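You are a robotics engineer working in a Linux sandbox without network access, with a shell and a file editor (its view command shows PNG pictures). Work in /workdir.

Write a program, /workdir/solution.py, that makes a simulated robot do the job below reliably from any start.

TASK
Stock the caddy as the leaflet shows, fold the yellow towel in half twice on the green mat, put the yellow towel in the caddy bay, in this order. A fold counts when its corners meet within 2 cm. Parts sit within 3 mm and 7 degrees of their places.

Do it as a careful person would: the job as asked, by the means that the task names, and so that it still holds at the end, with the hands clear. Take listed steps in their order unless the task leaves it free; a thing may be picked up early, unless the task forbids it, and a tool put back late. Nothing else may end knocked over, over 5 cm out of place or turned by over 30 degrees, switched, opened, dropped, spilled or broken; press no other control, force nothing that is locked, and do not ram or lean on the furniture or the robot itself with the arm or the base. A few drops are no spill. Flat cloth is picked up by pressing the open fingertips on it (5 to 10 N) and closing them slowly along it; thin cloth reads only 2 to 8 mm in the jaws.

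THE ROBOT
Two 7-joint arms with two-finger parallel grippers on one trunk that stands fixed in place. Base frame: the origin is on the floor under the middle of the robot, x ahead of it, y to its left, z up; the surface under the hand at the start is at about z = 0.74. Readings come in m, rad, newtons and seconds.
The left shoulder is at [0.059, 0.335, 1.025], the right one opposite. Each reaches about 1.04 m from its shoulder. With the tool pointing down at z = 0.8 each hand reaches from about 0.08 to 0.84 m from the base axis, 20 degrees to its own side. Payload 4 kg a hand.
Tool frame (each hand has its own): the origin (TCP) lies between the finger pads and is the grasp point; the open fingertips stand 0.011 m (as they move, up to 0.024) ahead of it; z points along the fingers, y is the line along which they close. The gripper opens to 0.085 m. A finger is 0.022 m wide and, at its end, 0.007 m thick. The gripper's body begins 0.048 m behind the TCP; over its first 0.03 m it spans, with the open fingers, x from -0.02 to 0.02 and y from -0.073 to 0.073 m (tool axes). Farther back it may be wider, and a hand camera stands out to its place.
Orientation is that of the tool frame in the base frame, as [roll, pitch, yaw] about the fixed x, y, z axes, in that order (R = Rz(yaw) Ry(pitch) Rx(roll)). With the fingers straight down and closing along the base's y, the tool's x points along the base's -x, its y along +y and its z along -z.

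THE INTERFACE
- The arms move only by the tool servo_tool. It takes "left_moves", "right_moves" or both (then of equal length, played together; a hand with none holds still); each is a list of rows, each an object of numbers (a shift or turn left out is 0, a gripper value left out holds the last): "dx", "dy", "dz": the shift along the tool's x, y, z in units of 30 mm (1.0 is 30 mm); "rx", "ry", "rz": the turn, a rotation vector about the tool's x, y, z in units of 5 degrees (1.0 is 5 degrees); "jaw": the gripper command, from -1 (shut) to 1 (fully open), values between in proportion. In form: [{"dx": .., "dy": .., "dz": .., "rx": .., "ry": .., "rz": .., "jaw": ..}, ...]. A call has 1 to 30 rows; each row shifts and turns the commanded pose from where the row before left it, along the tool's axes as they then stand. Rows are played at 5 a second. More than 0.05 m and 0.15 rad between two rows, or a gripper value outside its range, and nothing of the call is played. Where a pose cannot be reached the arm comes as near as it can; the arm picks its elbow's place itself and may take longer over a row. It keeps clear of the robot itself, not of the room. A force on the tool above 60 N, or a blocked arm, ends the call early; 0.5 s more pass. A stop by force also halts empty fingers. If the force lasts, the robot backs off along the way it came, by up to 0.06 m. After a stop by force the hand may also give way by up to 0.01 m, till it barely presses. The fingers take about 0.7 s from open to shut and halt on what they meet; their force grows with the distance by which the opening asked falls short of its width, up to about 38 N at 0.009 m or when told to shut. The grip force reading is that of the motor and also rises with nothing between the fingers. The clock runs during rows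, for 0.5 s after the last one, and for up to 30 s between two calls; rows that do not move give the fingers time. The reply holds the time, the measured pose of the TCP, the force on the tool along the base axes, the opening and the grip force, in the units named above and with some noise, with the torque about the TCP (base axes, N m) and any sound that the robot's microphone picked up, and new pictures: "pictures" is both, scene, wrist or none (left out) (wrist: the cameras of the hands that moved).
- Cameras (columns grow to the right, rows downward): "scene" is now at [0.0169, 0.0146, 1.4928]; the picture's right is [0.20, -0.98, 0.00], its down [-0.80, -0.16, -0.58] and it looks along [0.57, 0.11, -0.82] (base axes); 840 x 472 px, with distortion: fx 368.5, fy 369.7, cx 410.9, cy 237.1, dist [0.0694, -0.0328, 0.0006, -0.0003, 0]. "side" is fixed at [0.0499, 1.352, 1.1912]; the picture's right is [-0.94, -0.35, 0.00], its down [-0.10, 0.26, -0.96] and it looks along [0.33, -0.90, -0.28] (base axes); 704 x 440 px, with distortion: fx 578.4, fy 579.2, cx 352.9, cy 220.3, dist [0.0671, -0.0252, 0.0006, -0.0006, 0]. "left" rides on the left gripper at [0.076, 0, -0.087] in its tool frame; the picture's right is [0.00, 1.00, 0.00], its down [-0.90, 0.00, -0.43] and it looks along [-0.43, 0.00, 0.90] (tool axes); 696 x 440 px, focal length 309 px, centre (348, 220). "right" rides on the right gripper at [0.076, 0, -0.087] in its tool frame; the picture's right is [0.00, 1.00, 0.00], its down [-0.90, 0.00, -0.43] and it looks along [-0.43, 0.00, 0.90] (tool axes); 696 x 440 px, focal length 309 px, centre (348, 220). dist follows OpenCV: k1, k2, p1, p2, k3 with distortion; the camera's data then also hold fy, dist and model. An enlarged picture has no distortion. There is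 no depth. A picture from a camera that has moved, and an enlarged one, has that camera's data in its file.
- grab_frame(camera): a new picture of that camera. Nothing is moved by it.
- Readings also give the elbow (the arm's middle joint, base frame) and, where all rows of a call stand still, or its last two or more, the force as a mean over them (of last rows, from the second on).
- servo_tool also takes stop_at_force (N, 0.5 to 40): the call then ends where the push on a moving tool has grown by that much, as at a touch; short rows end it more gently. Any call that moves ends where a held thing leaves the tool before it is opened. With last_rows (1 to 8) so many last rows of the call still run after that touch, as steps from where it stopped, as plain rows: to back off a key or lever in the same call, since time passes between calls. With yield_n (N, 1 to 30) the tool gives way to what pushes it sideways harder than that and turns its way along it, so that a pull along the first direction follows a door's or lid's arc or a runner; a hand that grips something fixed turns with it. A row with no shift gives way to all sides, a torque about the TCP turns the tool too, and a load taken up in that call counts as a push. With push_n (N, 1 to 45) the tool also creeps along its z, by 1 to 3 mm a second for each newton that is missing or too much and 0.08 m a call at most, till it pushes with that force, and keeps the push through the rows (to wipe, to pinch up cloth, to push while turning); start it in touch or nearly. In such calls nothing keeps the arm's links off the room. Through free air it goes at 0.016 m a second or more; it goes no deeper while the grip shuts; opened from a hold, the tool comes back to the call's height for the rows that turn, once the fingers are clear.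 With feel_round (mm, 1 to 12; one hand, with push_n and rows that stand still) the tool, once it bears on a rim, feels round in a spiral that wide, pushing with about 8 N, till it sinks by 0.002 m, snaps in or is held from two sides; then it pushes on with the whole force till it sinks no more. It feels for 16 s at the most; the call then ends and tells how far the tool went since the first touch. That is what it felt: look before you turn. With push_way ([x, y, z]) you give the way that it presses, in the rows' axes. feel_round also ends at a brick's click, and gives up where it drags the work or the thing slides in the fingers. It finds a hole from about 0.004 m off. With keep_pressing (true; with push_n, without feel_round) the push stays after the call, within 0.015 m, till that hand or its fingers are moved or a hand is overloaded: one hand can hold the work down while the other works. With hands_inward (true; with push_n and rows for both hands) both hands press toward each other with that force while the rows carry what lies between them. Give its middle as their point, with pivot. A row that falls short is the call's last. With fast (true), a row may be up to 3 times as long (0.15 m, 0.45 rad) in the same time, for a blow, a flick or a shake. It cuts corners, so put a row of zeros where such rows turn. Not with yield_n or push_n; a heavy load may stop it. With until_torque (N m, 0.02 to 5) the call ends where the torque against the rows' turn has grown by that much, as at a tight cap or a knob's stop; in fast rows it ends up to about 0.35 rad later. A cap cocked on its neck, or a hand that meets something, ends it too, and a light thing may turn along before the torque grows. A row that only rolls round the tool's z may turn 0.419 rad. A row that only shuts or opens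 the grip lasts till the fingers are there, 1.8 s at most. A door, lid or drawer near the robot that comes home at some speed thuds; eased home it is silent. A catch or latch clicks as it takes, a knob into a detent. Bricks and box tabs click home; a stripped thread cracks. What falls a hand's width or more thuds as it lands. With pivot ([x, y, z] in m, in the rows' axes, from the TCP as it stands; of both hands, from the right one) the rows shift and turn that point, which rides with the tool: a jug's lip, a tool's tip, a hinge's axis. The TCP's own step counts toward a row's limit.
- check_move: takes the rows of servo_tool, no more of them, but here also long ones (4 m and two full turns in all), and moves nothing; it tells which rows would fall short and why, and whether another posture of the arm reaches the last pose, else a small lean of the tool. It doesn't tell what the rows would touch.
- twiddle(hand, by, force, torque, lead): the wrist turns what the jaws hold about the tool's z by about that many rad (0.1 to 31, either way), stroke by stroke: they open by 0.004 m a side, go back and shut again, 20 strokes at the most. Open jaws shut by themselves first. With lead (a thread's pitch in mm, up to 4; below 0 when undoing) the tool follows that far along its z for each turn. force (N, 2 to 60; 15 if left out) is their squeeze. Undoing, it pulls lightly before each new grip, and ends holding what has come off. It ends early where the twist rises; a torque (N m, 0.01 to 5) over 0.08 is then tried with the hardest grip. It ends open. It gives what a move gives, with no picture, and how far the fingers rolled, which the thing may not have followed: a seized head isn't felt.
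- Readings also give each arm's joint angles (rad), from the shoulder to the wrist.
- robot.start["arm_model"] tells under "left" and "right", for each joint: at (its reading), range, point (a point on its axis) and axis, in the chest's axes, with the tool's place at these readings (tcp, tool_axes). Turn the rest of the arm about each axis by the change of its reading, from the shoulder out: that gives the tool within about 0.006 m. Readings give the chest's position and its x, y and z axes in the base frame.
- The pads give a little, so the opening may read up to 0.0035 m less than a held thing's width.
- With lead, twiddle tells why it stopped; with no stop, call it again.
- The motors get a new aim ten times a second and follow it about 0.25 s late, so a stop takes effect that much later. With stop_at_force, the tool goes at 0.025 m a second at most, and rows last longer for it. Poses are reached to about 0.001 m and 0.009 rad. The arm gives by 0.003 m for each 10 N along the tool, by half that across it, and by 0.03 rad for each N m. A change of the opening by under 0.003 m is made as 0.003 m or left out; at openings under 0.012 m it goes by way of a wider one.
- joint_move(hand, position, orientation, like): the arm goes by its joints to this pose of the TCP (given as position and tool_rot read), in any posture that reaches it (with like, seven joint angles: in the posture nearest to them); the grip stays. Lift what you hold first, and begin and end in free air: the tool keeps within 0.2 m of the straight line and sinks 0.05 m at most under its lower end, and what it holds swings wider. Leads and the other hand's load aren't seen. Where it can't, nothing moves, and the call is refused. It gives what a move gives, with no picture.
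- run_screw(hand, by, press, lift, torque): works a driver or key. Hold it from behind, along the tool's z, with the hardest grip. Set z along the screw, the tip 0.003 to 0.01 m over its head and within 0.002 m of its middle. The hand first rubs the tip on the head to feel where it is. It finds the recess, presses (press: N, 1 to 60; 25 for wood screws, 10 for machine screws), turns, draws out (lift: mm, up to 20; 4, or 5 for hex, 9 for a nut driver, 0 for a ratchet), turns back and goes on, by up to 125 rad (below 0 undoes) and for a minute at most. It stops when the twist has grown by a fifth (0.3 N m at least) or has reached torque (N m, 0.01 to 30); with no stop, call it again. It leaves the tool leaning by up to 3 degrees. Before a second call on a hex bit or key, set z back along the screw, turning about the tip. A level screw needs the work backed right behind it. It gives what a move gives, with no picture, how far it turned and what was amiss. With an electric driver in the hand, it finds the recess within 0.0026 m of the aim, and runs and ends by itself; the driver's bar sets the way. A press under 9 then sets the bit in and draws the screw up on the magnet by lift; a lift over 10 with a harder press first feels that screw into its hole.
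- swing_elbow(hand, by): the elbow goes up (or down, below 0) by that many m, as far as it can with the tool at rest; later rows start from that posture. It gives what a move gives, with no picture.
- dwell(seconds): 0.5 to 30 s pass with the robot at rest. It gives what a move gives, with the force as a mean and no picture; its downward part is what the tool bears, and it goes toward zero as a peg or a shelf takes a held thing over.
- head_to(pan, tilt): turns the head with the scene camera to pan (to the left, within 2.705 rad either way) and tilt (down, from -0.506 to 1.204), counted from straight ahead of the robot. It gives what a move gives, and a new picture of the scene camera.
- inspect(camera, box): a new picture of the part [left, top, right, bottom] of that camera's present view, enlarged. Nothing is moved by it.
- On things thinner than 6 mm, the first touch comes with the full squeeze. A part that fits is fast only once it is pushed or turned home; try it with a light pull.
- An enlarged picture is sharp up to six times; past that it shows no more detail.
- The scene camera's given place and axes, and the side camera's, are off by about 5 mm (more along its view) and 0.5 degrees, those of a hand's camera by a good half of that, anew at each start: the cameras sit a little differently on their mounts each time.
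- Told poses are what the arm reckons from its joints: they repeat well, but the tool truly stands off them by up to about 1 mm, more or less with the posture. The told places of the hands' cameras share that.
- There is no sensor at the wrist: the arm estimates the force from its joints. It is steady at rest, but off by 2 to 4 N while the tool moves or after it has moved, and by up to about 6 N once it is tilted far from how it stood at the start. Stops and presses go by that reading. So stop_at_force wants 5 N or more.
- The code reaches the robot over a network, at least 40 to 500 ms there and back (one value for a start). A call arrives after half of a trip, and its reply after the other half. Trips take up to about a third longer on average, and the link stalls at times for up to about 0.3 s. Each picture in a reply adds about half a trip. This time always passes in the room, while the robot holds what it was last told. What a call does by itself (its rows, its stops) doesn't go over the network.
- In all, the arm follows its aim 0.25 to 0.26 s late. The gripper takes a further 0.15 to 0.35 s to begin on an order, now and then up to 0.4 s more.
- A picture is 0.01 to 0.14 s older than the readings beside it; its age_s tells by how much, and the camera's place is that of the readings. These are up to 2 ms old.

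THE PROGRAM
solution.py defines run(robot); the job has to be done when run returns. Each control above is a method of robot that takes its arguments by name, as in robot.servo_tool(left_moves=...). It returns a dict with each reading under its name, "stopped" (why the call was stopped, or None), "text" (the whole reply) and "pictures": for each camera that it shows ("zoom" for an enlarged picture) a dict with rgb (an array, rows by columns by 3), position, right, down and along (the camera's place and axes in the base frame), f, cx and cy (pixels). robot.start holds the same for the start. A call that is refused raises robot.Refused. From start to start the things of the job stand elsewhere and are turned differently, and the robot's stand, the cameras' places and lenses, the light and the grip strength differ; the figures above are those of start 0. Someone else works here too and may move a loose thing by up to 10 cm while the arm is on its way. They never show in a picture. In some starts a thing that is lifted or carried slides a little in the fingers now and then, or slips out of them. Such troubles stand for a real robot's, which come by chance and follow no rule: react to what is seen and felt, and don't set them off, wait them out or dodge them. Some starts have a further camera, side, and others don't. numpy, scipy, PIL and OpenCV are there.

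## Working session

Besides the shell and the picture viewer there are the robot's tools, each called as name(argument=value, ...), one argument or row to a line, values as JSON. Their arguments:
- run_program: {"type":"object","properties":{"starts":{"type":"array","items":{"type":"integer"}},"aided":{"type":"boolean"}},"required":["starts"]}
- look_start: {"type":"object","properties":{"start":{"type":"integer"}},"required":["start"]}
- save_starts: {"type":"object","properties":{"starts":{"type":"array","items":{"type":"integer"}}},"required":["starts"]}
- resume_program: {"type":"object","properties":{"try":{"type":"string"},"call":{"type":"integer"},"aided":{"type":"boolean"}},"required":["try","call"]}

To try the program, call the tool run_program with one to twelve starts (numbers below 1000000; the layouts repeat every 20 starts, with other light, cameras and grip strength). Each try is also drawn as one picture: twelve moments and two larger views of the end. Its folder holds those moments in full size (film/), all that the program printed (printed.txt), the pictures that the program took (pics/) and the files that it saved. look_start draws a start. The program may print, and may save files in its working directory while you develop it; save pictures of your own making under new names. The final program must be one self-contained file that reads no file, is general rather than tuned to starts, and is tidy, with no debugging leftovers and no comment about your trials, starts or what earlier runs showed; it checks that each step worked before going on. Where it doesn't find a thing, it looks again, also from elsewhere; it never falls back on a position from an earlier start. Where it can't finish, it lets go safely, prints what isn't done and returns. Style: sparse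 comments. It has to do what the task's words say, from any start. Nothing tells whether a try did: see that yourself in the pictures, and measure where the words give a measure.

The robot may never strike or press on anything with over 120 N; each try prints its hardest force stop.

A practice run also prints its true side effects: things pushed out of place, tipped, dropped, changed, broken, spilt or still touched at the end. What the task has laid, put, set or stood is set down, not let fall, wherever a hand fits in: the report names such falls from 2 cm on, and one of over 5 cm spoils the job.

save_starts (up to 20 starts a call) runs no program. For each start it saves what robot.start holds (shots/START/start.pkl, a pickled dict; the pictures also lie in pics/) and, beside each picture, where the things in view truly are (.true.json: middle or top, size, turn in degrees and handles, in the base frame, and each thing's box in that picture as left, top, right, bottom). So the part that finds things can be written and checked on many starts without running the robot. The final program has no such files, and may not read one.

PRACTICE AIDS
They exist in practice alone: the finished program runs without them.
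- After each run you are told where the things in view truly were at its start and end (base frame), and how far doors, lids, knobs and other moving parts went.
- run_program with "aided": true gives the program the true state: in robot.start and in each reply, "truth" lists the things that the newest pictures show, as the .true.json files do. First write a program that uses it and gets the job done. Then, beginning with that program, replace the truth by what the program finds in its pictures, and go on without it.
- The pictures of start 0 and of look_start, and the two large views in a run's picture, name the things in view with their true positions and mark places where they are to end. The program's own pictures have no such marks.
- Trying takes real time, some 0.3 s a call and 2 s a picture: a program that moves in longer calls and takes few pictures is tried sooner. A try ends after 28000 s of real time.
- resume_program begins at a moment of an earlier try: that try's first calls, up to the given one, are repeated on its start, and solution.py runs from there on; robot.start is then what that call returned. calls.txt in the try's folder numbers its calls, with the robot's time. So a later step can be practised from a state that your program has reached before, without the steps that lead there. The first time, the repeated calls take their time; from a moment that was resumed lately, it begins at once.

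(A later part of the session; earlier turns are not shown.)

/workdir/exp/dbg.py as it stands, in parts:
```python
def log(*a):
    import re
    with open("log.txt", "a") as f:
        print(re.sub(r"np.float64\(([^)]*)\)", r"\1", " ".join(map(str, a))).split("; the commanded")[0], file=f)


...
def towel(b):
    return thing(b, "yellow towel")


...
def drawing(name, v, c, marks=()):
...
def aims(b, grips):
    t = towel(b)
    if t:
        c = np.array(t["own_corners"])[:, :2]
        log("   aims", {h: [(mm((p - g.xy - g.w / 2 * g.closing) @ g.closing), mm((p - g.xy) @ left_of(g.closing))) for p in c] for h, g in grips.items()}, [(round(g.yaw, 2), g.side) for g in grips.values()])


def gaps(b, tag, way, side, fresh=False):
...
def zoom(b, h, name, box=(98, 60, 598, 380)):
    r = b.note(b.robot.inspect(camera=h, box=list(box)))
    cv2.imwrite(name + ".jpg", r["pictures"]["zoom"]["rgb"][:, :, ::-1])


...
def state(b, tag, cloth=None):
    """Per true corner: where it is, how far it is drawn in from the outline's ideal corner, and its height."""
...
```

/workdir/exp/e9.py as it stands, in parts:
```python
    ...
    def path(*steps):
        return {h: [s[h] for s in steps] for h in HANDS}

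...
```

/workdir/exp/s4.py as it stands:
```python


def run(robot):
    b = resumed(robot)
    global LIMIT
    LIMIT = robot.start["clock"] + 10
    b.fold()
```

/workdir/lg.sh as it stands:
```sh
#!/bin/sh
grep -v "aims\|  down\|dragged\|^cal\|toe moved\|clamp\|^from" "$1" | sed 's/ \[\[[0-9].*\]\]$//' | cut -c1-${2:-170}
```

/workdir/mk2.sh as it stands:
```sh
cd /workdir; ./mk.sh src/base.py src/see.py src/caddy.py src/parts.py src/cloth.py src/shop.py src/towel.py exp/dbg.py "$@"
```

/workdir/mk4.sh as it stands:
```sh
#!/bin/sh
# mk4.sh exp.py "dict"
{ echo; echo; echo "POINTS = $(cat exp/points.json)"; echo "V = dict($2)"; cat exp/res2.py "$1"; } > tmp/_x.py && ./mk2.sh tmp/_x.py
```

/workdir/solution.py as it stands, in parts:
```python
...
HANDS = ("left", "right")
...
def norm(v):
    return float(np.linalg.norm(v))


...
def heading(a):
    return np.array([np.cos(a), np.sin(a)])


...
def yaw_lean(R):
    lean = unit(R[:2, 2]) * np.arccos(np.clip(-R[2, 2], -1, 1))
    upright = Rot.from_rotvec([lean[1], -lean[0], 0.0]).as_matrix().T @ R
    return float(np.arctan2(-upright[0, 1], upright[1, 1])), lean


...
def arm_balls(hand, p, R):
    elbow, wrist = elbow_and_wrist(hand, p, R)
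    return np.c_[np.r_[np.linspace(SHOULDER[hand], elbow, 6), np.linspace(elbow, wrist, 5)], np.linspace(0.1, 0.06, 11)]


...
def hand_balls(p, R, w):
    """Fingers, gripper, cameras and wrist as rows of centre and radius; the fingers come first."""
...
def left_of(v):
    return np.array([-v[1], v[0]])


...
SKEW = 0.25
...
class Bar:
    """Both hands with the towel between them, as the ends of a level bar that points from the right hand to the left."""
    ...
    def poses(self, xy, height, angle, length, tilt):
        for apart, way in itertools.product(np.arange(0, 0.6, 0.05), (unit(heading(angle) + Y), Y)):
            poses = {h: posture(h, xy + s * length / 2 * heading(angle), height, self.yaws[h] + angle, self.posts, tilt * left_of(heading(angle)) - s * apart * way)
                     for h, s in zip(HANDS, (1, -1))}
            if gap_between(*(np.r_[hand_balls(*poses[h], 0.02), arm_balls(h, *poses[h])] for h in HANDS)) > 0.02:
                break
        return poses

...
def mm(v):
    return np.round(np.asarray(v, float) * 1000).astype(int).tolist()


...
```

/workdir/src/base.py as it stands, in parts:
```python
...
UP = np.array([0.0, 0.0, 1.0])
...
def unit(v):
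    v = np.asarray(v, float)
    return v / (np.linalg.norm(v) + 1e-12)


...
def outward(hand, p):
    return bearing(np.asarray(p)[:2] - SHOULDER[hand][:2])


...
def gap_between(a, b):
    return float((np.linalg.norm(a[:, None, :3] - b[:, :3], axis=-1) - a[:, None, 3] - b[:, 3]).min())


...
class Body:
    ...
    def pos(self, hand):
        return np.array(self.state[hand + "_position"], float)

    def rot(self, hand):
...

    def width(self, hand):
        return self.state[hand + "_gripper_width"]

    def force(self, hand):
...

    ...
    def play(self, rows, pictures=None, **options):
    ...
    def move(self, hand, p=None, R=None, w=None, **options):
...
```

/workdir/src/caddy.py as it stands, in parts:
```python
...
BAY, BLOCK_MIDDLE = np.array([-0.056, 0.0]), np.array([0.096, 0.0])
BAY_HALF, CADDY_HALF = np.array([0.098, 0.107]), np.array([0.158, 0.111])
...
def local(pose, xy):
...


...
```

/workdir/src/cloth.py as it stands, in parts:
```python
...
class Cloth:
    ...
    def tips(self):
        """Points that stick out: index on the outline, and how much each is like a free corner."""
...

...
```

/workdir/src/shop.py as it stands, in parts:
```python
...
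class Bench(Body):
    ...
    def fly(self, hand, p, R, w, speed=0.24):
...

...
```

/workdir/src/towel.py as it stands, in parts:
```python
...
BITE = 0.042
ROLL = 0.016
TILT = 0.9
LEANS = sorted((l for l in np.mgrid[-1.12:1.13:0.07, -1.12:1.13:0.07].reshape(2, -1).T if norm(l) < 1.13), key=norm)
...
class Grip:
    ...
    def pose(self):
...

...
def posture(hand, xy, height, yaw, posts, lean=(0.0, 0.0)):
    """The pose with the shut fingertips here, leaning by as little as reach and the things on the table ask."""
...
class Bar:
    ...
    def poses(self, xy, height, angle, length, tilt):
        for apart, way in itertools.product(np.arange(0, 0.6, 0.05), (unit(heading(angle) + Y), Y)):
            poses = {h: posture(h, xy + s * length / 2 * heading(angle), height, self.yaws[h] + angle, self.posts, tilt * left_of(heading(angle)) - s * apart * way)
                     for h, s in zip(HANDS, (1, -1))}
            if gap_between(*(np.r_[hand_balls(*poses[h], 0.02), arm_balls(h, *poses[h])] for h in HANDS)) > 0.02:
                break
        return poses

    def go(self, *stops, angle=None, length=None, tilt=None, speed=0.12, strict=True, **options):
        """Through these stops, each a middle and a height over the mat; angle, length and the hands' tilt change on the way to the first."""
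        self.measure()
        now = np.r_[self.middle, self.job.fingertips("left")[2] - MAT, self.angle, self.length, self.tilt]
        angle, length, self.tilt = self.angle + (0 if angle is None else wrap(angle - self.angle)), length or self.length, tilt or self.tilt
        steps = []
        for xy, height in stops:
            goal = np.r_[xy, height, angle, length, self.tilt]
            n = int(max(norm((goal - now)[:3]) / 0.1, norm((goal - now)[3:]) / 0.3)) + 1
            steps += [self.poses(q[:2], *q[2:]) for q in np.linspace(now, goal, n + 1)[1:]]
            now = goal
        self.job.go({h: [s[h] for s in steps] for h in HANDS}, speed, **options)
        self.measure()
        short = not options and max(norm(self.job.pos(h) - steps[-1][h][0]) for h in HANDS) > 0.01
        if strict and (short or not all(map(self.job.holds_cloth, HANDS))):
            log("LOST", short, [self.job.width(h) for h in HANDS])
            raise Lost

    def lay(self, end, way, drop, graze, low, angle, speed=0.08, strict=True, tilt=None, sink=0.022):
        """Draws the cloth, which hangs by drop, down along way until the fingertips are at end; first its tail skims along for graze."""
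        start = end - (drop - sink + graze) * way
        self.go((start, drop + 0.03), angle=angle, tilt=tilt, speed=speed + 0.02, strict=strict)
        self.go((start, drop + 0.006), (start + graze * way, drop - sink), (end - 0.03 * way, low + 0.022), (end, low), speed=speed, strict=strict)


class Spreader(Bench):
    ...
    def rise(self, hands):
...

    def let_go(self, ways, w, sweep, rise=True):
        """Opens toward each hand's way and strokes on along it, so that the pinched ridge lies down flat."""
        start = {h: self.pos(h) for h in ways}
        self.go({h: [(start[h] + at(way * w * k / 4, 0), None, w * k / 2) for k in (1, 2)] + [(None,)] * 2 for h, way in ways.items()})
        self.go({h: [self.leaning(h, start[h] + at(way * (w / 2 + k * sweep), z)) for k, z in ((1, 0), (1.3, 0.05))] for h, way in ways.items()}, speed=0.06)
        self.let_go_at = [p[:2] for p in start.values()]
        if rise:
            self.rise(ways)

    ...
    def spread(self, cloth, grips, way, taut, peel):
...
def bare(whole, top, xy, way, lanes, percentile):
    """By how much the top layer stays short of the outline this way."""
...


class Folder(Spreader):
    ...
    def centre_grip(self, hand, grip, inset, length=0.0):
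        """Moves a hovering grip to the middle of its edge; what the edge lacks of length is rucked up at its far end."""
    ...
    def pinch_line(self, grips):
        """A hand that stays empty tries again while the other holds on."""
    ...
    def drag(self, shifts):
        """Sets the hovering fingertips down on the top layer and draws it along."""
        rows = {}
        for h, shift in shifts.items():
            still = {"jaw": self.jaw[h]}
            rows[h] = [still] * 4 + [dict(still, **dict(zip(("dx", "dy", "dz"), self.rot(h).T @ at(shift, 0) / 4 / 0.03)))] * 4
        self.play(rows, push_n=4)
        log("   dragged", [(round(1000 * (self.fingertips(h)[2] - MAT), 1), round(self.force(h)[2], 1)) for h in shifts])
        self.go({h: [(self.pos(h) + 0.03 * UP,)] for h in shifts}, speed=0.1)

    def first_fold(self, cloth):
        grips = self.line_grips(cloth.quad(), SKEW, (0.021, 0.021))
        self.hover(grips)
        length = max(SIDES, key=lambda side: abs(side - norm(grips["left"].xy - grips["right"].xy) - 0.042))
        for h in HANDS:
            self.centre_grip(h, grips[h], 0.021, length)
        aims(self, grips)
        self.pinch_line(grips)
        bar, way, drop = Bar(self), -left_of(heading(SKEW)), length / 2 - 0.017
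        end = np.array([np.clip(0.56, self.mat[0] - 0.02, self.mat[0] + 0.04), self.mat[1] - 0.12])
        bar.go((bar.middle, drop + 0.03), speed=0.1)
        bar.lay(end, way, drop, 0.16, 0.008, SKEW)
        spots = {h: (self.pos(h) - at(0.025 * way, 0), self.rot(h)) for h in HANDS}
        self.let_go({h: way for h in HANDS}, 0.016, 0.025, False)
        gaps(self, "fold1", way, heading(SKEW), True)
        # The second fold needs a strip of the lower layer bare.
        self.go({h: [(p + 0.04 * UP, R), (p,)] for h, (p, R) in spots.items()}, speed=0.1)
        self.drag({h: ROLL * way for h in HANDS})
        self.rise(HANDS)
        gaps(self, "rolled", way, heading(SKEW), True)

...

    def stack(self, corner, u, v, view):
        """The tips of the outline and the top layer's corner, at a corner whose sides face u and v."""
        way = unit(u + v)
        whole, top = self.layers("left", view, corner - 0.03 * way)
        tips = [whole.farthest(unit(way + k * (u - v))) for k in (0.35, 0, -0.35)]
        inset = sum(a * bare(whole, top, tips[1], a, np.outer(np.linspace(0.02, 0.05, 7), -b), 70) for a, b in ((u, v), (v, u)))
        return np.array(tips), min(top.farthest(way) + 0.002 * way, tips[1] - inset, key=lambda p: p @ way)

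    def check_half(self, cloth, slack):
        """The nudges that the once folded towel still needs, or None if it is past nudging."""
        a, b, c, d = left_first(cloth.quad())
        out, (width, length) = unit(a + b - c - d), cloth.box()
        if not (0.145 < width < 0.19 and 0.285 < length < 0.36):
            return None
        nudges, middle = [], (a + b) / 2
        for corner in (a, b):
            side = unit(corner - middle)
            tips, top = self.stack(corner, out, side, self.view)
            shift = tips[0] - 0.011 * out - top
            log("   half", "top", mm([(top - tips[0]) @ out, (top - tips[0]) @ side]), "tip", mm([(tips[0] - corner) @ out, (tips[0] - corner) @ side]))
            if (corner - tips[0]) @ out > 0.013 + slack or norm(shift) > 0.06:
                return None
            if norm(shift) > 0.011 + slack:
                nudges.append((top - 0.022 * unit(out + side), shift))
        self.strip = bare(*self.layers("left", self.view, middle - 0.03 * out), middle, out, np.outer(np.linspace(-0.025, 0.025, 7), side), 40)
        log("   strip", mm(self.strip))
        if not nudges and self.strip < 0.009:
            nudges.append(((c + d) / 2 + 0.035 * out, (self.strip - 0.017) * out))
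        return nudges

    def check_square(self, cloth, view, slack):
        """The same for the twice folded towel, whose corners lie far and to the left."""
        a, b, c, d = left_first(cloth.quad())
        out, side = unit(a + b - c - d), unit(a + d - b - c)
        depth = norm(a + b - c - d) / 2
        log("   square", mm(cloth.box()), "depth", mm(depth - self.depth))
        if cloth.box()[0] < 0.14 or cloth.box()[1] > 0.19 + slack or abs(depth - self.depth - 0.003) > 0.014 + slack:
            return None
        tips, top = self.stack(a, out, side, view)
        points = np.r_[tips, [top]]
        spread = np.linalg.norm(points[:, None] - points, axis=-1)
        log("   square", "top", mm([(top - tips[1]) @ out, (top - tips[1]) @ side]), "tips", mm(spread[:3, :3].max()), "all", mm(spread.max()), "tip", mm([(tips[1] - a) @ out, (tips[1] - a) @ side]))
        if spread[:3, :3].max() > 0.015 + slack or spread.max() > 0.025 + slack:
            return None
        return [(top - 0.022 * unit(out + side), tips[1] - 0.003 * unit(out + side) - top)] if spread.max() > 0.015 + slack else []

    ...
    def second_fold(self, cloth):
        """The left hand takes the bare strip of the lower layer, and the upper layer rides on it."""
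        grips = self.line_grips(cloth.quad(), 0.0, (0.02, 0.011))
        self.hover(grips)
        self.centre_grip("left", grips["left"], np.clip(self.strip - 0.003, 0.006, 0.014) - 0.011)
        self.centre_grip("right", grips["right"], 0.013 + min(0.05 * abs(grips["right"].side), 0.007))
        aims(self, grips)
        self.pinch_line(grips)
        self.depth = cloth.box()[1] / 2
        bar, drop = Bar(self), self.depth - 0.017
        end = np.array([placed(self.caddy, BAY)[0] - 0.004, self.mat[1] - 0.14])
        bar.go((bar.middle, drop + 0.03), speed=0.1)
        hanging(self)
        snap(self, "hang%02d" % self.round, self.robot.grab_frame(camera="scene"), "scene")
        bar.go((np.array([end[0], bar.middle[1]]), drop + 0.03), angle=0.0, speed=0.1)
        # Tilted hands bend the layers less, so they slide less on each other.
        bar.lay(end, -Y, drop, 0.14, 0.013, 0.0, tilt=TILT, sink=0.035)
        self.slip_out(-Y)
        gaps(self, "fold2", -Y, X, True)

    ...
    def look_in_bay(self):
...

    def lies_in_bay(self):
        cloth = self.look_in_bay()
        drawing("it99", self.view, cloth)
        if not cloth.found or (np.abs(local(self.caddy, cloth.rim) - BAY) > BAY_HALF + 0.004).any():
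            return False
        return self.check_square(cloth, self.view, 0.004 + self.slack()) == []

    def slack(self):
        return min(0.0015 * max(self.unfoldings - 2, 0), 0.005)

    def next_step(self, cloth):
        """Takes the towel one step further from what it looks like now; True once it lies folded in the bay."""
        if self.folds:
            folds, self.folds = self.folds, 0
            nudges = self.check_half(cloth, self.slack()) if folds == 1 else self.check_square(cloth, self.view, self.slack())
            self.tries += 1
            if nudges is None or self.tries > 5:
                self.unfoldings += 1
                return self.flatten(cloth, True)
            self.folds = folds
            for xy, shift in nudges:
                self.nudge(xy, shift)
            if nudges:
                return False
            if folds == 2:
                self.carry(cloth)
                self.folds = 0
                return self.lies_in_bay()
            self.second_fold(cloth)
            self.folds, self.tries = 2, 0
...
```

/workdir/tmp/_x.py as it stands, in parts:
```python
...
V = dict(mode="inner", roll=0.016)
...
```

```bash
cd /workdir && grep -n -B3 -A12 "^[0-9]* *.*340\.[0-9]" runs/076_start10/calls.txt | cut -c1-260 | head -30; head -c 1500 runs/076_start9/calls.txt; tail -22 runs/076_start9/calls.txt | cut -c1-250
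```

```text
145-145 332.4 s servo_tool
146-146 334.5 s servo_tool
147-147 336.9 s servo_tool
148:148 340.2 s servo_tool
149-149 341.0 s servo_tool
150-150 342.2 s servo_tool
151-151 348.7 s servo_tool
152-152 349.9 s servo_tool
153-153 351.7 s servo_tool
154-154 354.0 s servo_tool
155-155 355.7 s servo_tool
156-156 359.1 s servo_tool
157-157 359.2 s grab_frame
158-158 363.3 s servo_tool
159-159 363.4 s grab_frame
160-160 363.4 s grab_frame
1 0.1 s grab_frame
2 5.5 s servo_tool
3 8.3 s servo_tool
4 8.4 s grab_frame
5 11.8 s servo_tool
6 11.9 s grab_frame
7 15.3 s servo_tool
8 15.4 s grab_frame
9 19.0 s servo_tool
10 21.7 s servo_tool
11 21.8 s grab_frame
12 25.1 s servo_tool
13 25.2 s grab_frame
14 28.6 s servo_tool
15 28.7 s grab_frame
16 30.3 s servo_tool
17 33.6 s servo_tool
18 33.7 s grab_frame
19 36.5 s servo_tool
20 36.7 s grab_frame
21 38.4 s servo_tool
22 40.8 s servo_tool
23 43.6 s servo_tool
24 47.5 s servo_tool
25 53.5 s servo_tool
26 55.0 s servo_tool
27 57.0 s servo_tool
28 58.7 s servo_tool
29 61.3 s servo_tool
30 61.4 s grab_frame
31 65.8 s servo_tool
32 66.0 s grab_frame
33 66.2 s grab_frame
34 67.9 s servo_tool
35 70.4 s servo_tool
36 74.1 s servo_tool
37 77.6 s servo_tool
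38 80.9 s servo_tool
39 83.7 s servo_tool
40 84.5 s servo_tool
41 85.6 s servo_tool
42 91.8 s servo_tool
43 93.3 s servo_tool
44 95.5 s servo_tool
45 97.3 s servo_tool
46 102.0 s servo_tool
47 102.2 s grab_frame
48 106.2 s servo_tool
49 106.4 s grab_frame
50 106.6 s grab_frame
51 108.3 s servo_tool
52 111.3 s servo_tool
53 114.1 s servo_tool
54 118.3 s servo_tool
55 120.4 s servo_tool
56 124.4 s servo_tool
57 125.3 s servo_tool
58 126.5 s servo_tool
59 132.7 s servo_tool
60 134.3 s servo_tool
61 136.5 s servo_tool
62 138.2 s servo_tool
63 142.0 s servo_tool
64 142.1 s grab_frame
65 146.8 s servo_tool
66 146.9 s grab_frame
67 147.2 s grab_frame
68 148.9 s servo_tool
69 151.3 s servo_tool
70 155.0 s servo_tool
71 158.4 s servo_t235 525.8 s grab_frame
236 529.1 s servo_tool
237 529.2 s grab_frame
238 529.5 s inspect
239 533.4 s servo_tool
240 533.5 s grab_frame
241 533.7 s inspect
242 534.3 s grab_frame
243 534.5 s inspect
244 536.7 s servo_tool
245 541.3 s servo_tool
246 544.2 s servo_tool
247 547.6 s servo_tool
248 548.5 s servo_tool
249 551.9 s servo_tool
250 558.2 s servo_tool
251 559.6 s servo_tool
252 561.9 s servo_tool
253 563.5 s servo_tool
254 568.0 s servo_tool
255 568.1 s grab_frame
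256 568.3 s grab_frame
```

```bash
cd /workdir && cat tmp/fake4.py; ls runs/076_start9/film | tail -20; tail -12 runs/076_start9/log.txt | cut -c1-250
```

```text
import sys,os,time; sys.path.insert(0,'/workdir/tmp')
from fake import *
import solution as S
os.makedirs('/workdir/tmp/f',exist_ok=True); os.chdir('/workdir/tmp/f')
if os.path.exists('log.txt'): os.remove('log.txt')
def pic(b,hand,poly,box=(0,0,696,440)):
    k=696/(box[2]-box[0])
    R=b.rot(hand); p=b.pos(hand)
    j=dict(position=p+R@[.076,0,-.087],right=R@[0,1,0],down=R@[-.9,0,-.43],along=R@[-.43,0,.9],f=309*k,cx=(348-box[0])*k,cy=(220-box[1])*k,rgb=np.zeros((440,696,3),np.uint8))
    j['rgb'][:]=(70,80,65); v=S.View(j)
    cv2.fillPoly(v.rgb,[np.round(v.project([S.at(q,.744) for q in poly])).astype(np.int32)],(200,150,50)); v.rgb+=np.random.randint(0,6,v.rgb.shape,dtype=np.uint8); return j
def rect(x0,x1,y0,y1): return np.array([(x0,y0),(x1,y0),(x1,y1),(x0,y1)])
for k in map(int,sys.argv[1:]):
    r=Fake(k,[]); b=S.Folder(r); c=np.array(S.thing(b,'tractor caddy')['centre']); b.caddy=np.r_[c[:2],0]; m=b.mat=c[:2]+[.025,.345]
    b.stocked=list(range(8))
    half=S.placed(np.r_[np.clip(.56,m[0]-.02,m[0]+.04),m[1]-.12,S.SKEW],rect(-.15,.15,-.017,.153))
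    quarter=rect(-.085,.085,-.157,0)+(c[0]-.056,m[1])
    flat=rect(-.15,.15,-.163,.163)+m
    ear=np.array([(-.15,-.163),(.12,-.163),(.15,-.133),(.15,.163),(-.15,.163)])+m
    seq=[rect(-.07,.07,-.1,.1)+m,np.array([(-.15,-.15),(.15,-.15),(.15,.15)])+m,ear,ear,flat,half,half,rect(-.1,.1,-.157,0.05)+(c[0]-.056,m[1]),flat,half,quarter,rect(-.085,.085,-.08,.08)+(c[0]-.056,c[1])]
    good=[0,0,0,0,0,0,0,1,0,0,1,1]
    st=dict(i=-1)
    old=b.survey_towel
    def survey():
        st['i']+=1; return old()
    b.survey_towel=survey
    r.grab_frame=lambda camera: dict(r.s,pictures={camera:pic(b,camera if camera!='scene' else 'left',seq[st['i']])})
    r.inspect=lambda camera,box: dict(r.s,pictures={'zoom':pic(b,camera,seq[st['i']],box)})
    S.LIMIT=9999
    S.bare=lambda w,t,xy,way,lanes,pc: (0.004 if st['i']==5 else 0.01) if pc==40 else 0.0
    ob=b.look_in_bay
    def bay():
        st['i']+=1; return ob()
    b.look_in_bay=bay
    os_=r.servo_tool
    def servo(**kw):
        if 'stop_at_force' in kw: kw={h:v[:1] for h,v in kw.items() if 'moves' in h}; kw={h:[dict(x,**{a:x[a]*.1 for a in('dx','dy','dz','rx','ry','rz')}) for x in v] for h,v in kw.items()}
        n=max(len(v) for h,v in kw.items() if 'moves' in h)
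        for i in range(n):
            out=os_(**{h:v[i:i+1] for h,v in kw.items() if 'moves' in h}); r.s['clock']=min(r.s['clock'],500); b.state.update(out)
            B={h:S.hand_balls(b.pos(h),b.rot(h),b.width(h)) for h in S.HANDS}
            g=min(S.gap_to_posts(B[h][4:],b.posts()) for h in B); gb=S.gap_between(*[np.r_[B[h],S.arm_balls(h,b.pos(h),b.rot(h))] for h in B])
            rr=max(abs(S.roll(h,b.pos(h),S.yaw_lean(b.rot(h))[0])) for h in B)
            if g<.004 or gb<.005 or rr>2.8: print('   ',st['i'],'gap',round(g,3),round(gb,3),'roll',round(rr,2),S.mm(b.pos('left')),S.mm(b.pos('right')))
        if b.jaw['left']<-.99 or True: r.s['left_gripper_width']=max(r.s['left_gripper_width'],.0035); out['left_gripper_width']=r.s['left_gripper_width']
        return out
    r.servo_tool=servo; t=time.time(); print(k,m)
    b.fold(); print('  done',st['i'],'%.0fs'%(time.time()-t))
00_0s.png
01_19s.png
02_59s.png
03_92s.png
04_120s.png
05_160s.png
06_229s.png
07_292s.png
08_365s.png
09_454s.png
10_526s.png
11_568s.png
   pinched line [0.0023, 0.0021]
   hanging [[520, 159, 33], [492, 136, 45], [500, 151, 30], [525, 165, 32]]
   gaps fold2 max 27 [(3, [0, 0, 1]), (0, [4, -4, 2]), (1, [14, -22, 8]), (2, [6, -9, 20])]
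=== 15 529.1 folds 2 area 0.27 box [159, 168] short [2, 6, 6, 3] stray 5 0.26 [[481, 128, 744], [463, 118, 750], [476, 126, 762], [485, 132, 743]]
   gaps now max 27 [(3, [0, 0, 1]), (0, [-4, -4, 2]), (1, [-14, -22, 8]), (2, [-6, -9, 20])]
   square [159, 168] depth -1
   square top [-6, -26] tips 2 all 27 tip [-2, -1]
   down [4.4, 4.6] [7.5, 2.9] [0.0, -0.15]
   pinched [0.0023, 0.0023]
LOST True [0.0023, 0.0023]
=== 16 568.0 folds 0 area 0.39 box [157, 305] short [57, 2, 13, 17] stray 29 0.37 [[440, 218, 753], [668, 178, 744], [504, 57, 756], [389, 189, 743]]
   gaps end [((3, 0), [51, 29, 10]), ((1, 2), [-164, -121, 12])]
```

```bash
cd /workdir && cat > tmp/t10.py <<'E'
import sys; sys.path.insert(0,'/workdir')
from solution import *
class J:
    def posts(s): return np.zeros((0,4))
for mat in ((0.45,0.285),(0.5,0.335),(0.5,0.235),(0.6,0.335),(0.55,0.285)):
  mat=np.array(mat)
  for xe in (np.clip(0.56, mat[0] - 0.02, mat[0] + 0.04),):
    bar=Bar.__new__(Bar); bar.posts=np.zeros((0,4)); bar.yaws={h:-1.54 for h in HANDS}
    way=-left_of(heading(SKEW)); end=np.array([xe,mat[1]-.12]); start=end-(0.132-.022+.16)*way
    for k in (0.6,0.8,1.0):
        xy=mat+(start-mat)*k
        P=bar.poses(xy,0.162,SKEW*k,0.284,0)
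        A={h:np.r_[hand_balls(*P[h],.02),arm_balls(h,*P[h])] for h in HANDS}
        d=np.linalg.norm(A['left'][:,None,:3]-A['right'][:,:3],axis=-1)-A['left'][:,None,3]-A['right'][:,3]
        print(mat,k,{h:(mm(P[h][0]),yaw_lean(P[h][1])[1].round(2).tolist()) for h in HANDS},d.min().round(3),np.unravel_index(d.argmin(),d.shape),len(hand_balls(*P['left'],.02)))
E
python3 tmp/t10.py
```

```text
[0.45  0.285] 0.6 {'left': ([574, 404, 924], [0.0, -0.55]), 'right': ([294, 336, 924], [0.0, 0.55])} 0.025 (np.int64(18), np.int64(6)) 16
[0.45  0.285] 0.8 {'left': ([568, 439, 924], [0.0, -0.55]), 'right': ([289, 358, 924], [0.0, 0.55])} 0.014 (np.int64(18), np.int64(6)) 16
[0.45  0.285] 1.0 {'left': ([561, 474, 924], [0.0, -0.55]), 'right': ([286, 379, 924], [0.0, 0.55])} 0.003 (np.int64(18), np.int64(6)) 16
[0.5   0.335] 0.6 {'left': ([624, 449, 927], [0.0, -0.35]), 'right': ([344, 389, 927], [0.0, 0.42])} 0.022 (np.int64(19), np.int64(14)) 16
[0.5   0.335] 0.8 {'left': ([618, 489, 924], [0.0, -0.55]), 'right': ([339, 408, 924], [0.0, 0.55])} 0.018 (np.int64(18), np.int64(6)) 16
[0.5   0.335] 1.0 {'left': ([611, 524, 924], [0.0, -0.55]), 'right': ([336, 429, 924], [0.0, 0.55])} 0.009 (np.int64(19), np.int64(6)) 16
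[0.5   0.235] 0.6 {'left': ([624, 348, 927], [0.0, -0.3]), 'right': ([344, 292, 927], [0.0, 0.3])} 0.04 (np.int64(20), np.int64(14)) 16
[0.5   0.235] 0.8 {'left': ([618, 384, 927], [0.0, -0.3]), 'right': ([339, 313, 927], [0.0, 0.3])} 0.032 (np.int64(20), np.int64(14)) 16
[0.5   0.235] 1.0 {'left': ([611, 419, 927], [0.0, -0.3]), 'right': ([336, 334, 927], [0.0, 0.3])} 0.025 (np.int64(20), np.int64(14)) 16
[0.6   0.335] 0.6 {'left': ([688, 449, 927], [0.0, -0.35]), 'right': ([408, 387, 927], [0.0, 0.49])} 0.029 (np.int64(19), np.int64(6)) 16
[0.6   0.335] 0.8 {'left': ([670, 488, 926], [0.0, -0.48]), 'right': ([391, 408, 924], [0.0, 0.55])} 0.021 (np.int64(19), np.int64(6)) 16
[0.6   0.335] 1.0 {'left': ([651, 523, 926], [0.0, -0.48]), 'right': ([376, 429, 924], [0.0, 0.55])} 0.01 (np.int64(19), np.int64(6)) 16
[0.55  0.285] 0.6 {'left': ([656, 399, 927], [0.0, -0.35]), 'right': ([376, 341, 927], [0.0, 0.35])} 0.033 (np.int64(20), np.int64(14)) 16
[0.55  0.285] 0.8 {'left': ([644, 434, 927], [0.0, -0.3]), 'right': ([365, 361, 927], [0.0, 0.37])} 0.026 (np.int64(20), np.int64(14)) 16
[0.55  0.285] 1.0 {'left': ([631, 470, 927], [0.0, -0.35]), 'right': ([356, 382, 927], [0.0, 0.42])} 0.028 (np.int64(19), np.int64(6)) 16
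```

```bash
cd /workdir && cp src/towel.py towel_v076.py.bak && python3 - <<'E'
s=open('src/towel.py').read()
def rep(a,b,n=1):
    global s
    assert s.count(a)>=1,a
    s=s.replace(a,b)
rep('ROLL = 0.016\n','')
rep('''            if gap_between(*(np.r_[hand_balls(*poses[h], 0.02), arm_balls(h, *poses[h])] for h in HANDS)) > 0.02:
                break
''','''            self.clear = gap_between(*(np.r_[hand_balls(*poses[h], 0.02), arm_balls(h, *poses[h])] for h in HANDS)) > 0.02
            if self.clear:
                break
''')
rep('''            log("LOST", short, [self.job.width(h) for h in HANDS])''','''            log("LOST", short, [self.job.width(h) for h in HANDS], [(mm(self.job.pos(h)), mm(self.job.pos(h) - steps[-1][h][0]), self.job.force(h), yaw_lean(steps[-1][h][1]), yaw_lean(self.job.rot(h))) for h in HANDS], self.job.state["text"][:200])''')
rep('''        start = end - (drop - sink + graze) * way
''','''        for graze in np.linspace(graze, min(graze, 0.09), 5):
            start = end - (drop - sink + graze) * way
            self.poses(start, drop + 0.006, angle, self.length, tilt or 0.0)
            if self.clear:
                break
''')
rep('''        """Sets the hovering fingertips down on the top layer and draws it along."""''','''        """Presses the fingertips, which nearly touch, on the top layer and draws it along."""''')
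rep('''rows[h] = [still] * 4 + [dict''','''rows[h] = [still] * 5 + [dict''')
rep('''        self.play(rows, push_n=4)
        log("   dragged"''','''        self.play(rows, push_n=6)
        log("   dragged"''')
a=s.index('        end = np.array([np.clip(0.56'); b=s.index('    def stack(')
s=s[:a]+'''        end = np.array([np.clip(0.56, self.mat[0] - 0.02, self.mat[0] + 0.05), self.mat[1] - 0.13])
        bar.go((bar.middle, drop + 0.03), speed=0.1)
        bar.lay(end, way, drop, 0.16, 0.008, SKEW)
        self.let_go({h: way for h in HANDS}, 0.016, 0.025)
        gaps(self, "fold1", way, heading(SKEW), True)

    def nudge(self, xy, shift, height):
        log("   nudge", mm(shift))
        yaw, posts = outward("left", xy) + np.pi, self.posts()
        p, R = posture("left", xy, height, yaw, posts)
        if not self.fly("left", p + 0.045 * UP, R, 0.012):
            raise Lost
        self.move("left", p, speed=0.06)
        self.drag({"left": shift})

'''+s[b:]
rep('shift = tips[0] - 0.011 * out - top','shift = tips[1] - 0.003 * unit(out + side) - top')
rep('''mm([(top - tips[0]) @ out, (top - tips[0]) @ side]), "tip", mm([(tips[0] - corner) @ out, (tips[0] - corner) @ side]))''','''mm([(top - tips[1]) @ out, (top - tips[1]) @ side]), "tip", mm([(tips[1] - corner) @ out, (tips[1] - corner) @ side]), "tips", mm(norm(tips[0] - tips[2])))''')
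rep('if (corner - tips[0]) @ out > 0.013 + slack or norm(shift) > 0.06:','if norm(corner - tips[1]) > 0.018 + slack or norm(shift) > 0.06:')
a=s.index('        self.strip = bare('); b=s.index('        return nudges')
s=s[:a]+s[b:]
rep('self.nudge(xy, shift)','self.nudge(xy, shift, 0.002 + 0.002 * folds)')
rep('''        self.centre_grip("left", grips["left"], np.clip(self.strip - 0.003, 0.006, 0.014) - 0.011)
        self.centre_grip("right", grips["right"], 0.013 + min(0.05 * abs(grips["right"].side), 0.007))
        aims(self, grips)
''','''        self.centre_grip("left", grips["left"], 0.014)
        self.centre_grip("right", grips["right"], V["inset"])
        poses = {h: grip.pose() for h, grip in grips.items()}
        self.go({h: [(p + 0.03 * UP, R), (p + 0.005 * UP,)] for h, (p, R) in poses.items()}, speed=0.08)
        self.drag({"left": -V["push"] * left_of(grips["left"].closing), "right": np.zeros(2)})
        self.go({h: [(p + 0.05 * UP, R)] for h, (p, R) in poses.items()}, speed=0.1)
        zoom(self, "left", "zg%02d" % self.round)
        gaps(self, "pushed", -left_of(grips["left"].closing), grips["left"].closing)
        self.centre_grip("left", grips["left"], -0.002)
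        aims(self, grips)
''')
rep('''        self.pinch_line(grips)
        self.depth''','''        self.pinch_line(grips)
        zoom(self, "left", "zh%02d" % self.round)
        self.depth''')
rep('''    def lies_in_bay(self):
        cloth = self.look_in_bay()
        drawing("it99", self.view, cloth)
        if not cloth.found or (np.abs(local(self.caddy, cloth.rim) - BAY) > BAY_HALF + 0.004).any():
            return False
        return self.check_square(cloth, self.view, 0.004 + self.slack()) == []
''','''    def lies_in_bay(self):
        for attempt in range(4):
            cloth = self.look_in_bay()
            drawing("it9%d" % attempt, self.view, cloth)
            gaps(self, "in bay", Y, X)
            if not cloth.found or (np.abs(local(self.caddy, cloth.rim) - BAY) > BAY_HALF + 0.004).any():
                return False
            nudges = self.check_square(cloth, self.view, self.slack(), 0.017 if attempt > 1 else 0.011)
            if not nudges or attempt == 3:
                return nudges == []
            self.nudge(*nudges[0], 0.008)
''')
rep('def check_square(self, cloth, view, slack):','def check_square(self, cloth, view, slack, limit):')
rep('if spread[:3, :3].max() > 0.015 + slack or spread.max() > 0.025 + slack:','if spread[:3, :3].max() > 0.015 + slack or spread.max() > 0.032:')
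rep('if spread.max() > 0.015 + slack else []','if spread.max() > limit + slack else []')
rep('self.check_square(cloth, self.view, self.slack())\n','self.check_square(cloth, self.view, self.slack(), 0.014 if self.tries < 2 else 0.017)\n')
rep('''    def let_go(self, ways, w, sweep, rise=True):''','''    def let_go(self, ways, w, sweep):''')
rep('''        if rise:
            self.rise(ways)''','''        self.rise(ways)''')
open('src/towel.py','w').write(s)
E
./mk4.sh exp/s4.py 'inset=0.013, push=0.016' && python3 -c "import solution"
```

```text
(no output)
```

resume_program(
  try="065_start7",
  call=74,
  aided=true,
)

```text
start 7: the program ran to its end; ended at 308 s after 76 calls; force stops 0; side effects: none; picture: runs/077_start7/film.png
truly, at the start (base frame, m): mix oil bottle middle [0.442, -0.335, 0.789], turned -63.0 degrees; mix oil bottle middle [0.577, -0.186, 0.789], turned -117.0 degrees; fuel stabilizer bottle middle [0.526, -0.339, 0.796], turned -91.0 degrees; grease jar middle [0.51, -0.231, 0.769], turned -170.0 degrees; plug socket middle [0.308, -0.17, 0.771], turned 0.0 degrees; long spark plug middle [0.36, -0.182, 0.787], turned 0.0 degrees; long spark plug middle [0.36, -0.23, 0.787], turned 0.0 degrees; tire gauge middle [0.36, -0.278, 0.808], turned 0.0 degrees; yellow towel middle [0.529, 0.277, 0.76], its own corners [[0.533, 0.291, 0.743], [0.453, 0.226, 0.746], [0.455, 0.21, 0.757], [0.662, 0.313, 0.744]], 28% lying open; green mat top [0.5, 0.335, 0.742], turned -90.0 degrees; caddy bay top [0.419, -0.01, 0.744], turned -90.0 degrees; tractor caddy middle [0.475, -0.01, 0.757], turned -90.0 degrees; leaflet middle [0.828, -0.079, 0.873], turned -98.0 degrees
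truly, at the end (base frame, m): mix oil bottle middle [0.442, -0.335, 0.789], turned -63.0 degrees; mix oil bottle middle [0.577, -0.186, 0.789], turned -117.0 degrees; fuel stabilizer bottle middle [0.526, -0.339, 0.796], turned -91.0 degrees; grease jar middle [0.51, -0.231, 0.769], turned -170.0 degrees; plug socket middle [0.308, -0.17, 0.771], turned 0.0 degrees; long spark plug middle [0.36, -0.182, 0.787], turned 0.0 degrees; long spark plug middle [0.36, -0.23, 0.787], turned 0.0 degrees; tire gauge middle [0.36, -0.278, 0.808], turned 0.0 degrees; yellow towel middle [0.427, 0.006, 0.748], its own corners [[0.504, 0.079, 0.75], [0.504, 0.078, 0.755], [0.505, 0.065, 0.764], [0.504, 0.075, 0.748]], 27% lying open; green mat top [0.5, 0.335, 0.742], turned -90.0 degrees; caddy bay top [0.419, -0.01, 0.744], turned -90.0 degrees; tractor caddy middle [0.475, -0.01, 0.757], turned -90.0 degrees; leaflet middle [0.828, -0.079, 0.873], turned -98.0 degrees
```

```bash
cd /workdir; ls; cat mk2.sh mk4.sh; wc -l src/*.py exp/*.py; ./lg.sh runs/077_start7/log.txt 220 | tail -60
```

```text
__pycache__
cloth_v069.py.bak
crop.py
exp
grid.py
lg.sh
mk.sh
mk2.sh
mk3.sh
mk4.sh
mont.py
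pics
pts.py
runs
sheet.py
shots
sm.sh
solution.py
src
start0
tmp
towel_v067.py.bak
towel_v069.py.bak
towel_v073.py.bak
towel_v076.py.bak
var.sh
cd /workdir; ./mk.sh src/base.py src/see.py src/caddy.py src/parts.py src/cloth.py src/shop.py src/towel.py exp/dbg.py "$@"
#!/bin/sh
# mk4.sh exp.py "dict"
{ echo; echo; echo "POINTS = $(cat exp/points.json)"; echo "V = dict($2)"; cat exp/res2.py "$1"; } > tmp/_x.py && ./mk2.sh tmp/_x.py
   263 src/base.py
    99 src/caddy.py
   186 src/cloth.py
   123 src/parts.py
    54 src/see.py
   222 src/shop.py
   672 src/towel.py
    78 exp/carry.py
   199 exp/dbg.py
    20 exp/e1.py
    14 exp/e10.py
    16 exp/e11.py
    87 exp/e12.py
    27 exp/e2.py
    30 exp/e3.py
    29 exp/e4.py
   153 exp/e5.py
    31 exp/e6.py
    40 exp/e7.py
    81 exp/e9.py
    46 exp/i1.py
    28 exp/i2.py
    29 exp/i3.py
    20 exp/i4.py
    33 exp/i5.py
    28 exp/p1.py
    20 exp/p2.py
    71 exp/prim.py
    29 exp/q1.py
    39 exp/q2.py
    23 exp/q3.py
    12 exp/r1.py
    17 exp/r2.py
    28 exp/r3.py
    24 exp/res.py
    34 exp/res2.py
    13 exp/s1.py
    44 exp/s2.py
    63 exp/s3.py
     7 exp/s4.py
    22 exp/t10.py
    68 exp/t11.py
   119 exp/t5.py
   241 exp/t8.py
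   150 exp/t9.py
    38 exp/u1.py
    45 exp/u2.py
    29 exp/u3.py
    35 exp/u4.py
    52 exp/u5.py
    25 exp/u6.py
    46 exp/u7.py
    42 exp/u8.py
     9 exp/u9.py
    23 exp/v1.py
    15 exp/v2.py
    52 exp/v3.py
    36 exp/v4.py
    61 exp/v5.py
    62 exp/v6.py
    61 exp/v7.py
     9 exp/v8.py
    24 exp/w1.py
    60 exp/w2.py
    57 exp/w3.py
  4413 total
=== 0 161.2 folds 0 area 1.01 box [296, 338] short [1, 6, 2, 8] stray 12 0.96
  *  1.01 [296, 338] stray 12 nr2 r12 z13 s2 | fr1 r10 z1 s8 | fl0 r5 z1 s1 | nl3 r3 z3 s6
   centre left moved [-1, 0] edge 324
   centre right moved [-12, 1] edge 330
   pinched line [0.0028, 0.0023]
   gaps fold1 [((0, 3), [0, -1, 4]), ((1, 2), [-1, 2, 8])]
=== 1 202.7 folds 1 area 0.53 box [172, 304] short [7, 9, 1, 3] stray 6 0.5
   gaps now [((0, 3), [0, -1, 4]), ((1, 2), [2, 2, 8])]
   half top [-4, 2] tip [-6, -6] tips 2
   half top [-1, -1] tip [-9, -3] tips 2
   centre left moved [-2, -7] edge 299
   centre right moved [-4, 7] edge 294
   gaps pushed [((0, 3), [-1, -4, 3]), ((1, 2), [-2, 6, 5])]
   centre left moved [-1, -16] edge 296
   pinched line [0.0021, 0.0021]
   hanging
   gaps fold2 max 14 [(3, [0, 0, 4]), (0, [-7, -1, 6]), (1, [-3, 0, 11]), (2, [-4, -1, 17])]
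=== 2 249.2 folds 2 area 0.27 box [160, 169] short [5, 5, 5, 7] stray 5 0.25
   gaps now max 14 [(3, [0, 0, 4]), (0, [7, -1, 6]), (1, [3, 0, 11]), (2, [4, -1, 17])]
   square [160, 169] depth 1
   square top [-3, -3] tips 4 all 5 tip [-3, -5]
   pinched [0.0099, 0.0053]
   gaps bay max 20 [(3, [0, 0, 7]), (0, [-4, 2, 9]), (1, [-2, 1, 14]), (2, [11, 2, 22])]
   gaps in bay max 20 [(3, [0, 0, 7]), (0, [4, 2, 9]), (1, [2, 1, 14]), (2, [-11, 2, 22])]
   square [154, 166] depth -3
   square top [-11, -5] tips 2 all 12 tip [1, -3]
   nudge [3, 9]
   gaps in bay max 20 [(3, [0, 0, 6]), (0, [4, 1, 8]), (1, [3, 0, 13]), (2, [-10, 1, 22])]
   square [154, 167] depth -3
   square top [-11, -4] tips 2 all 12 tip [1, -4]
   nudge [2, 9]
   gaps in bay max 20 [(3, [0, 0, 6]), (0, [4, 0, 8]), (1, [3, 0, 13]), (2, [-10, 1, 22])]
   square [155, 166] depth -2
   square top [-1, -15] tips 2 all 15 tip [0, -3]
```

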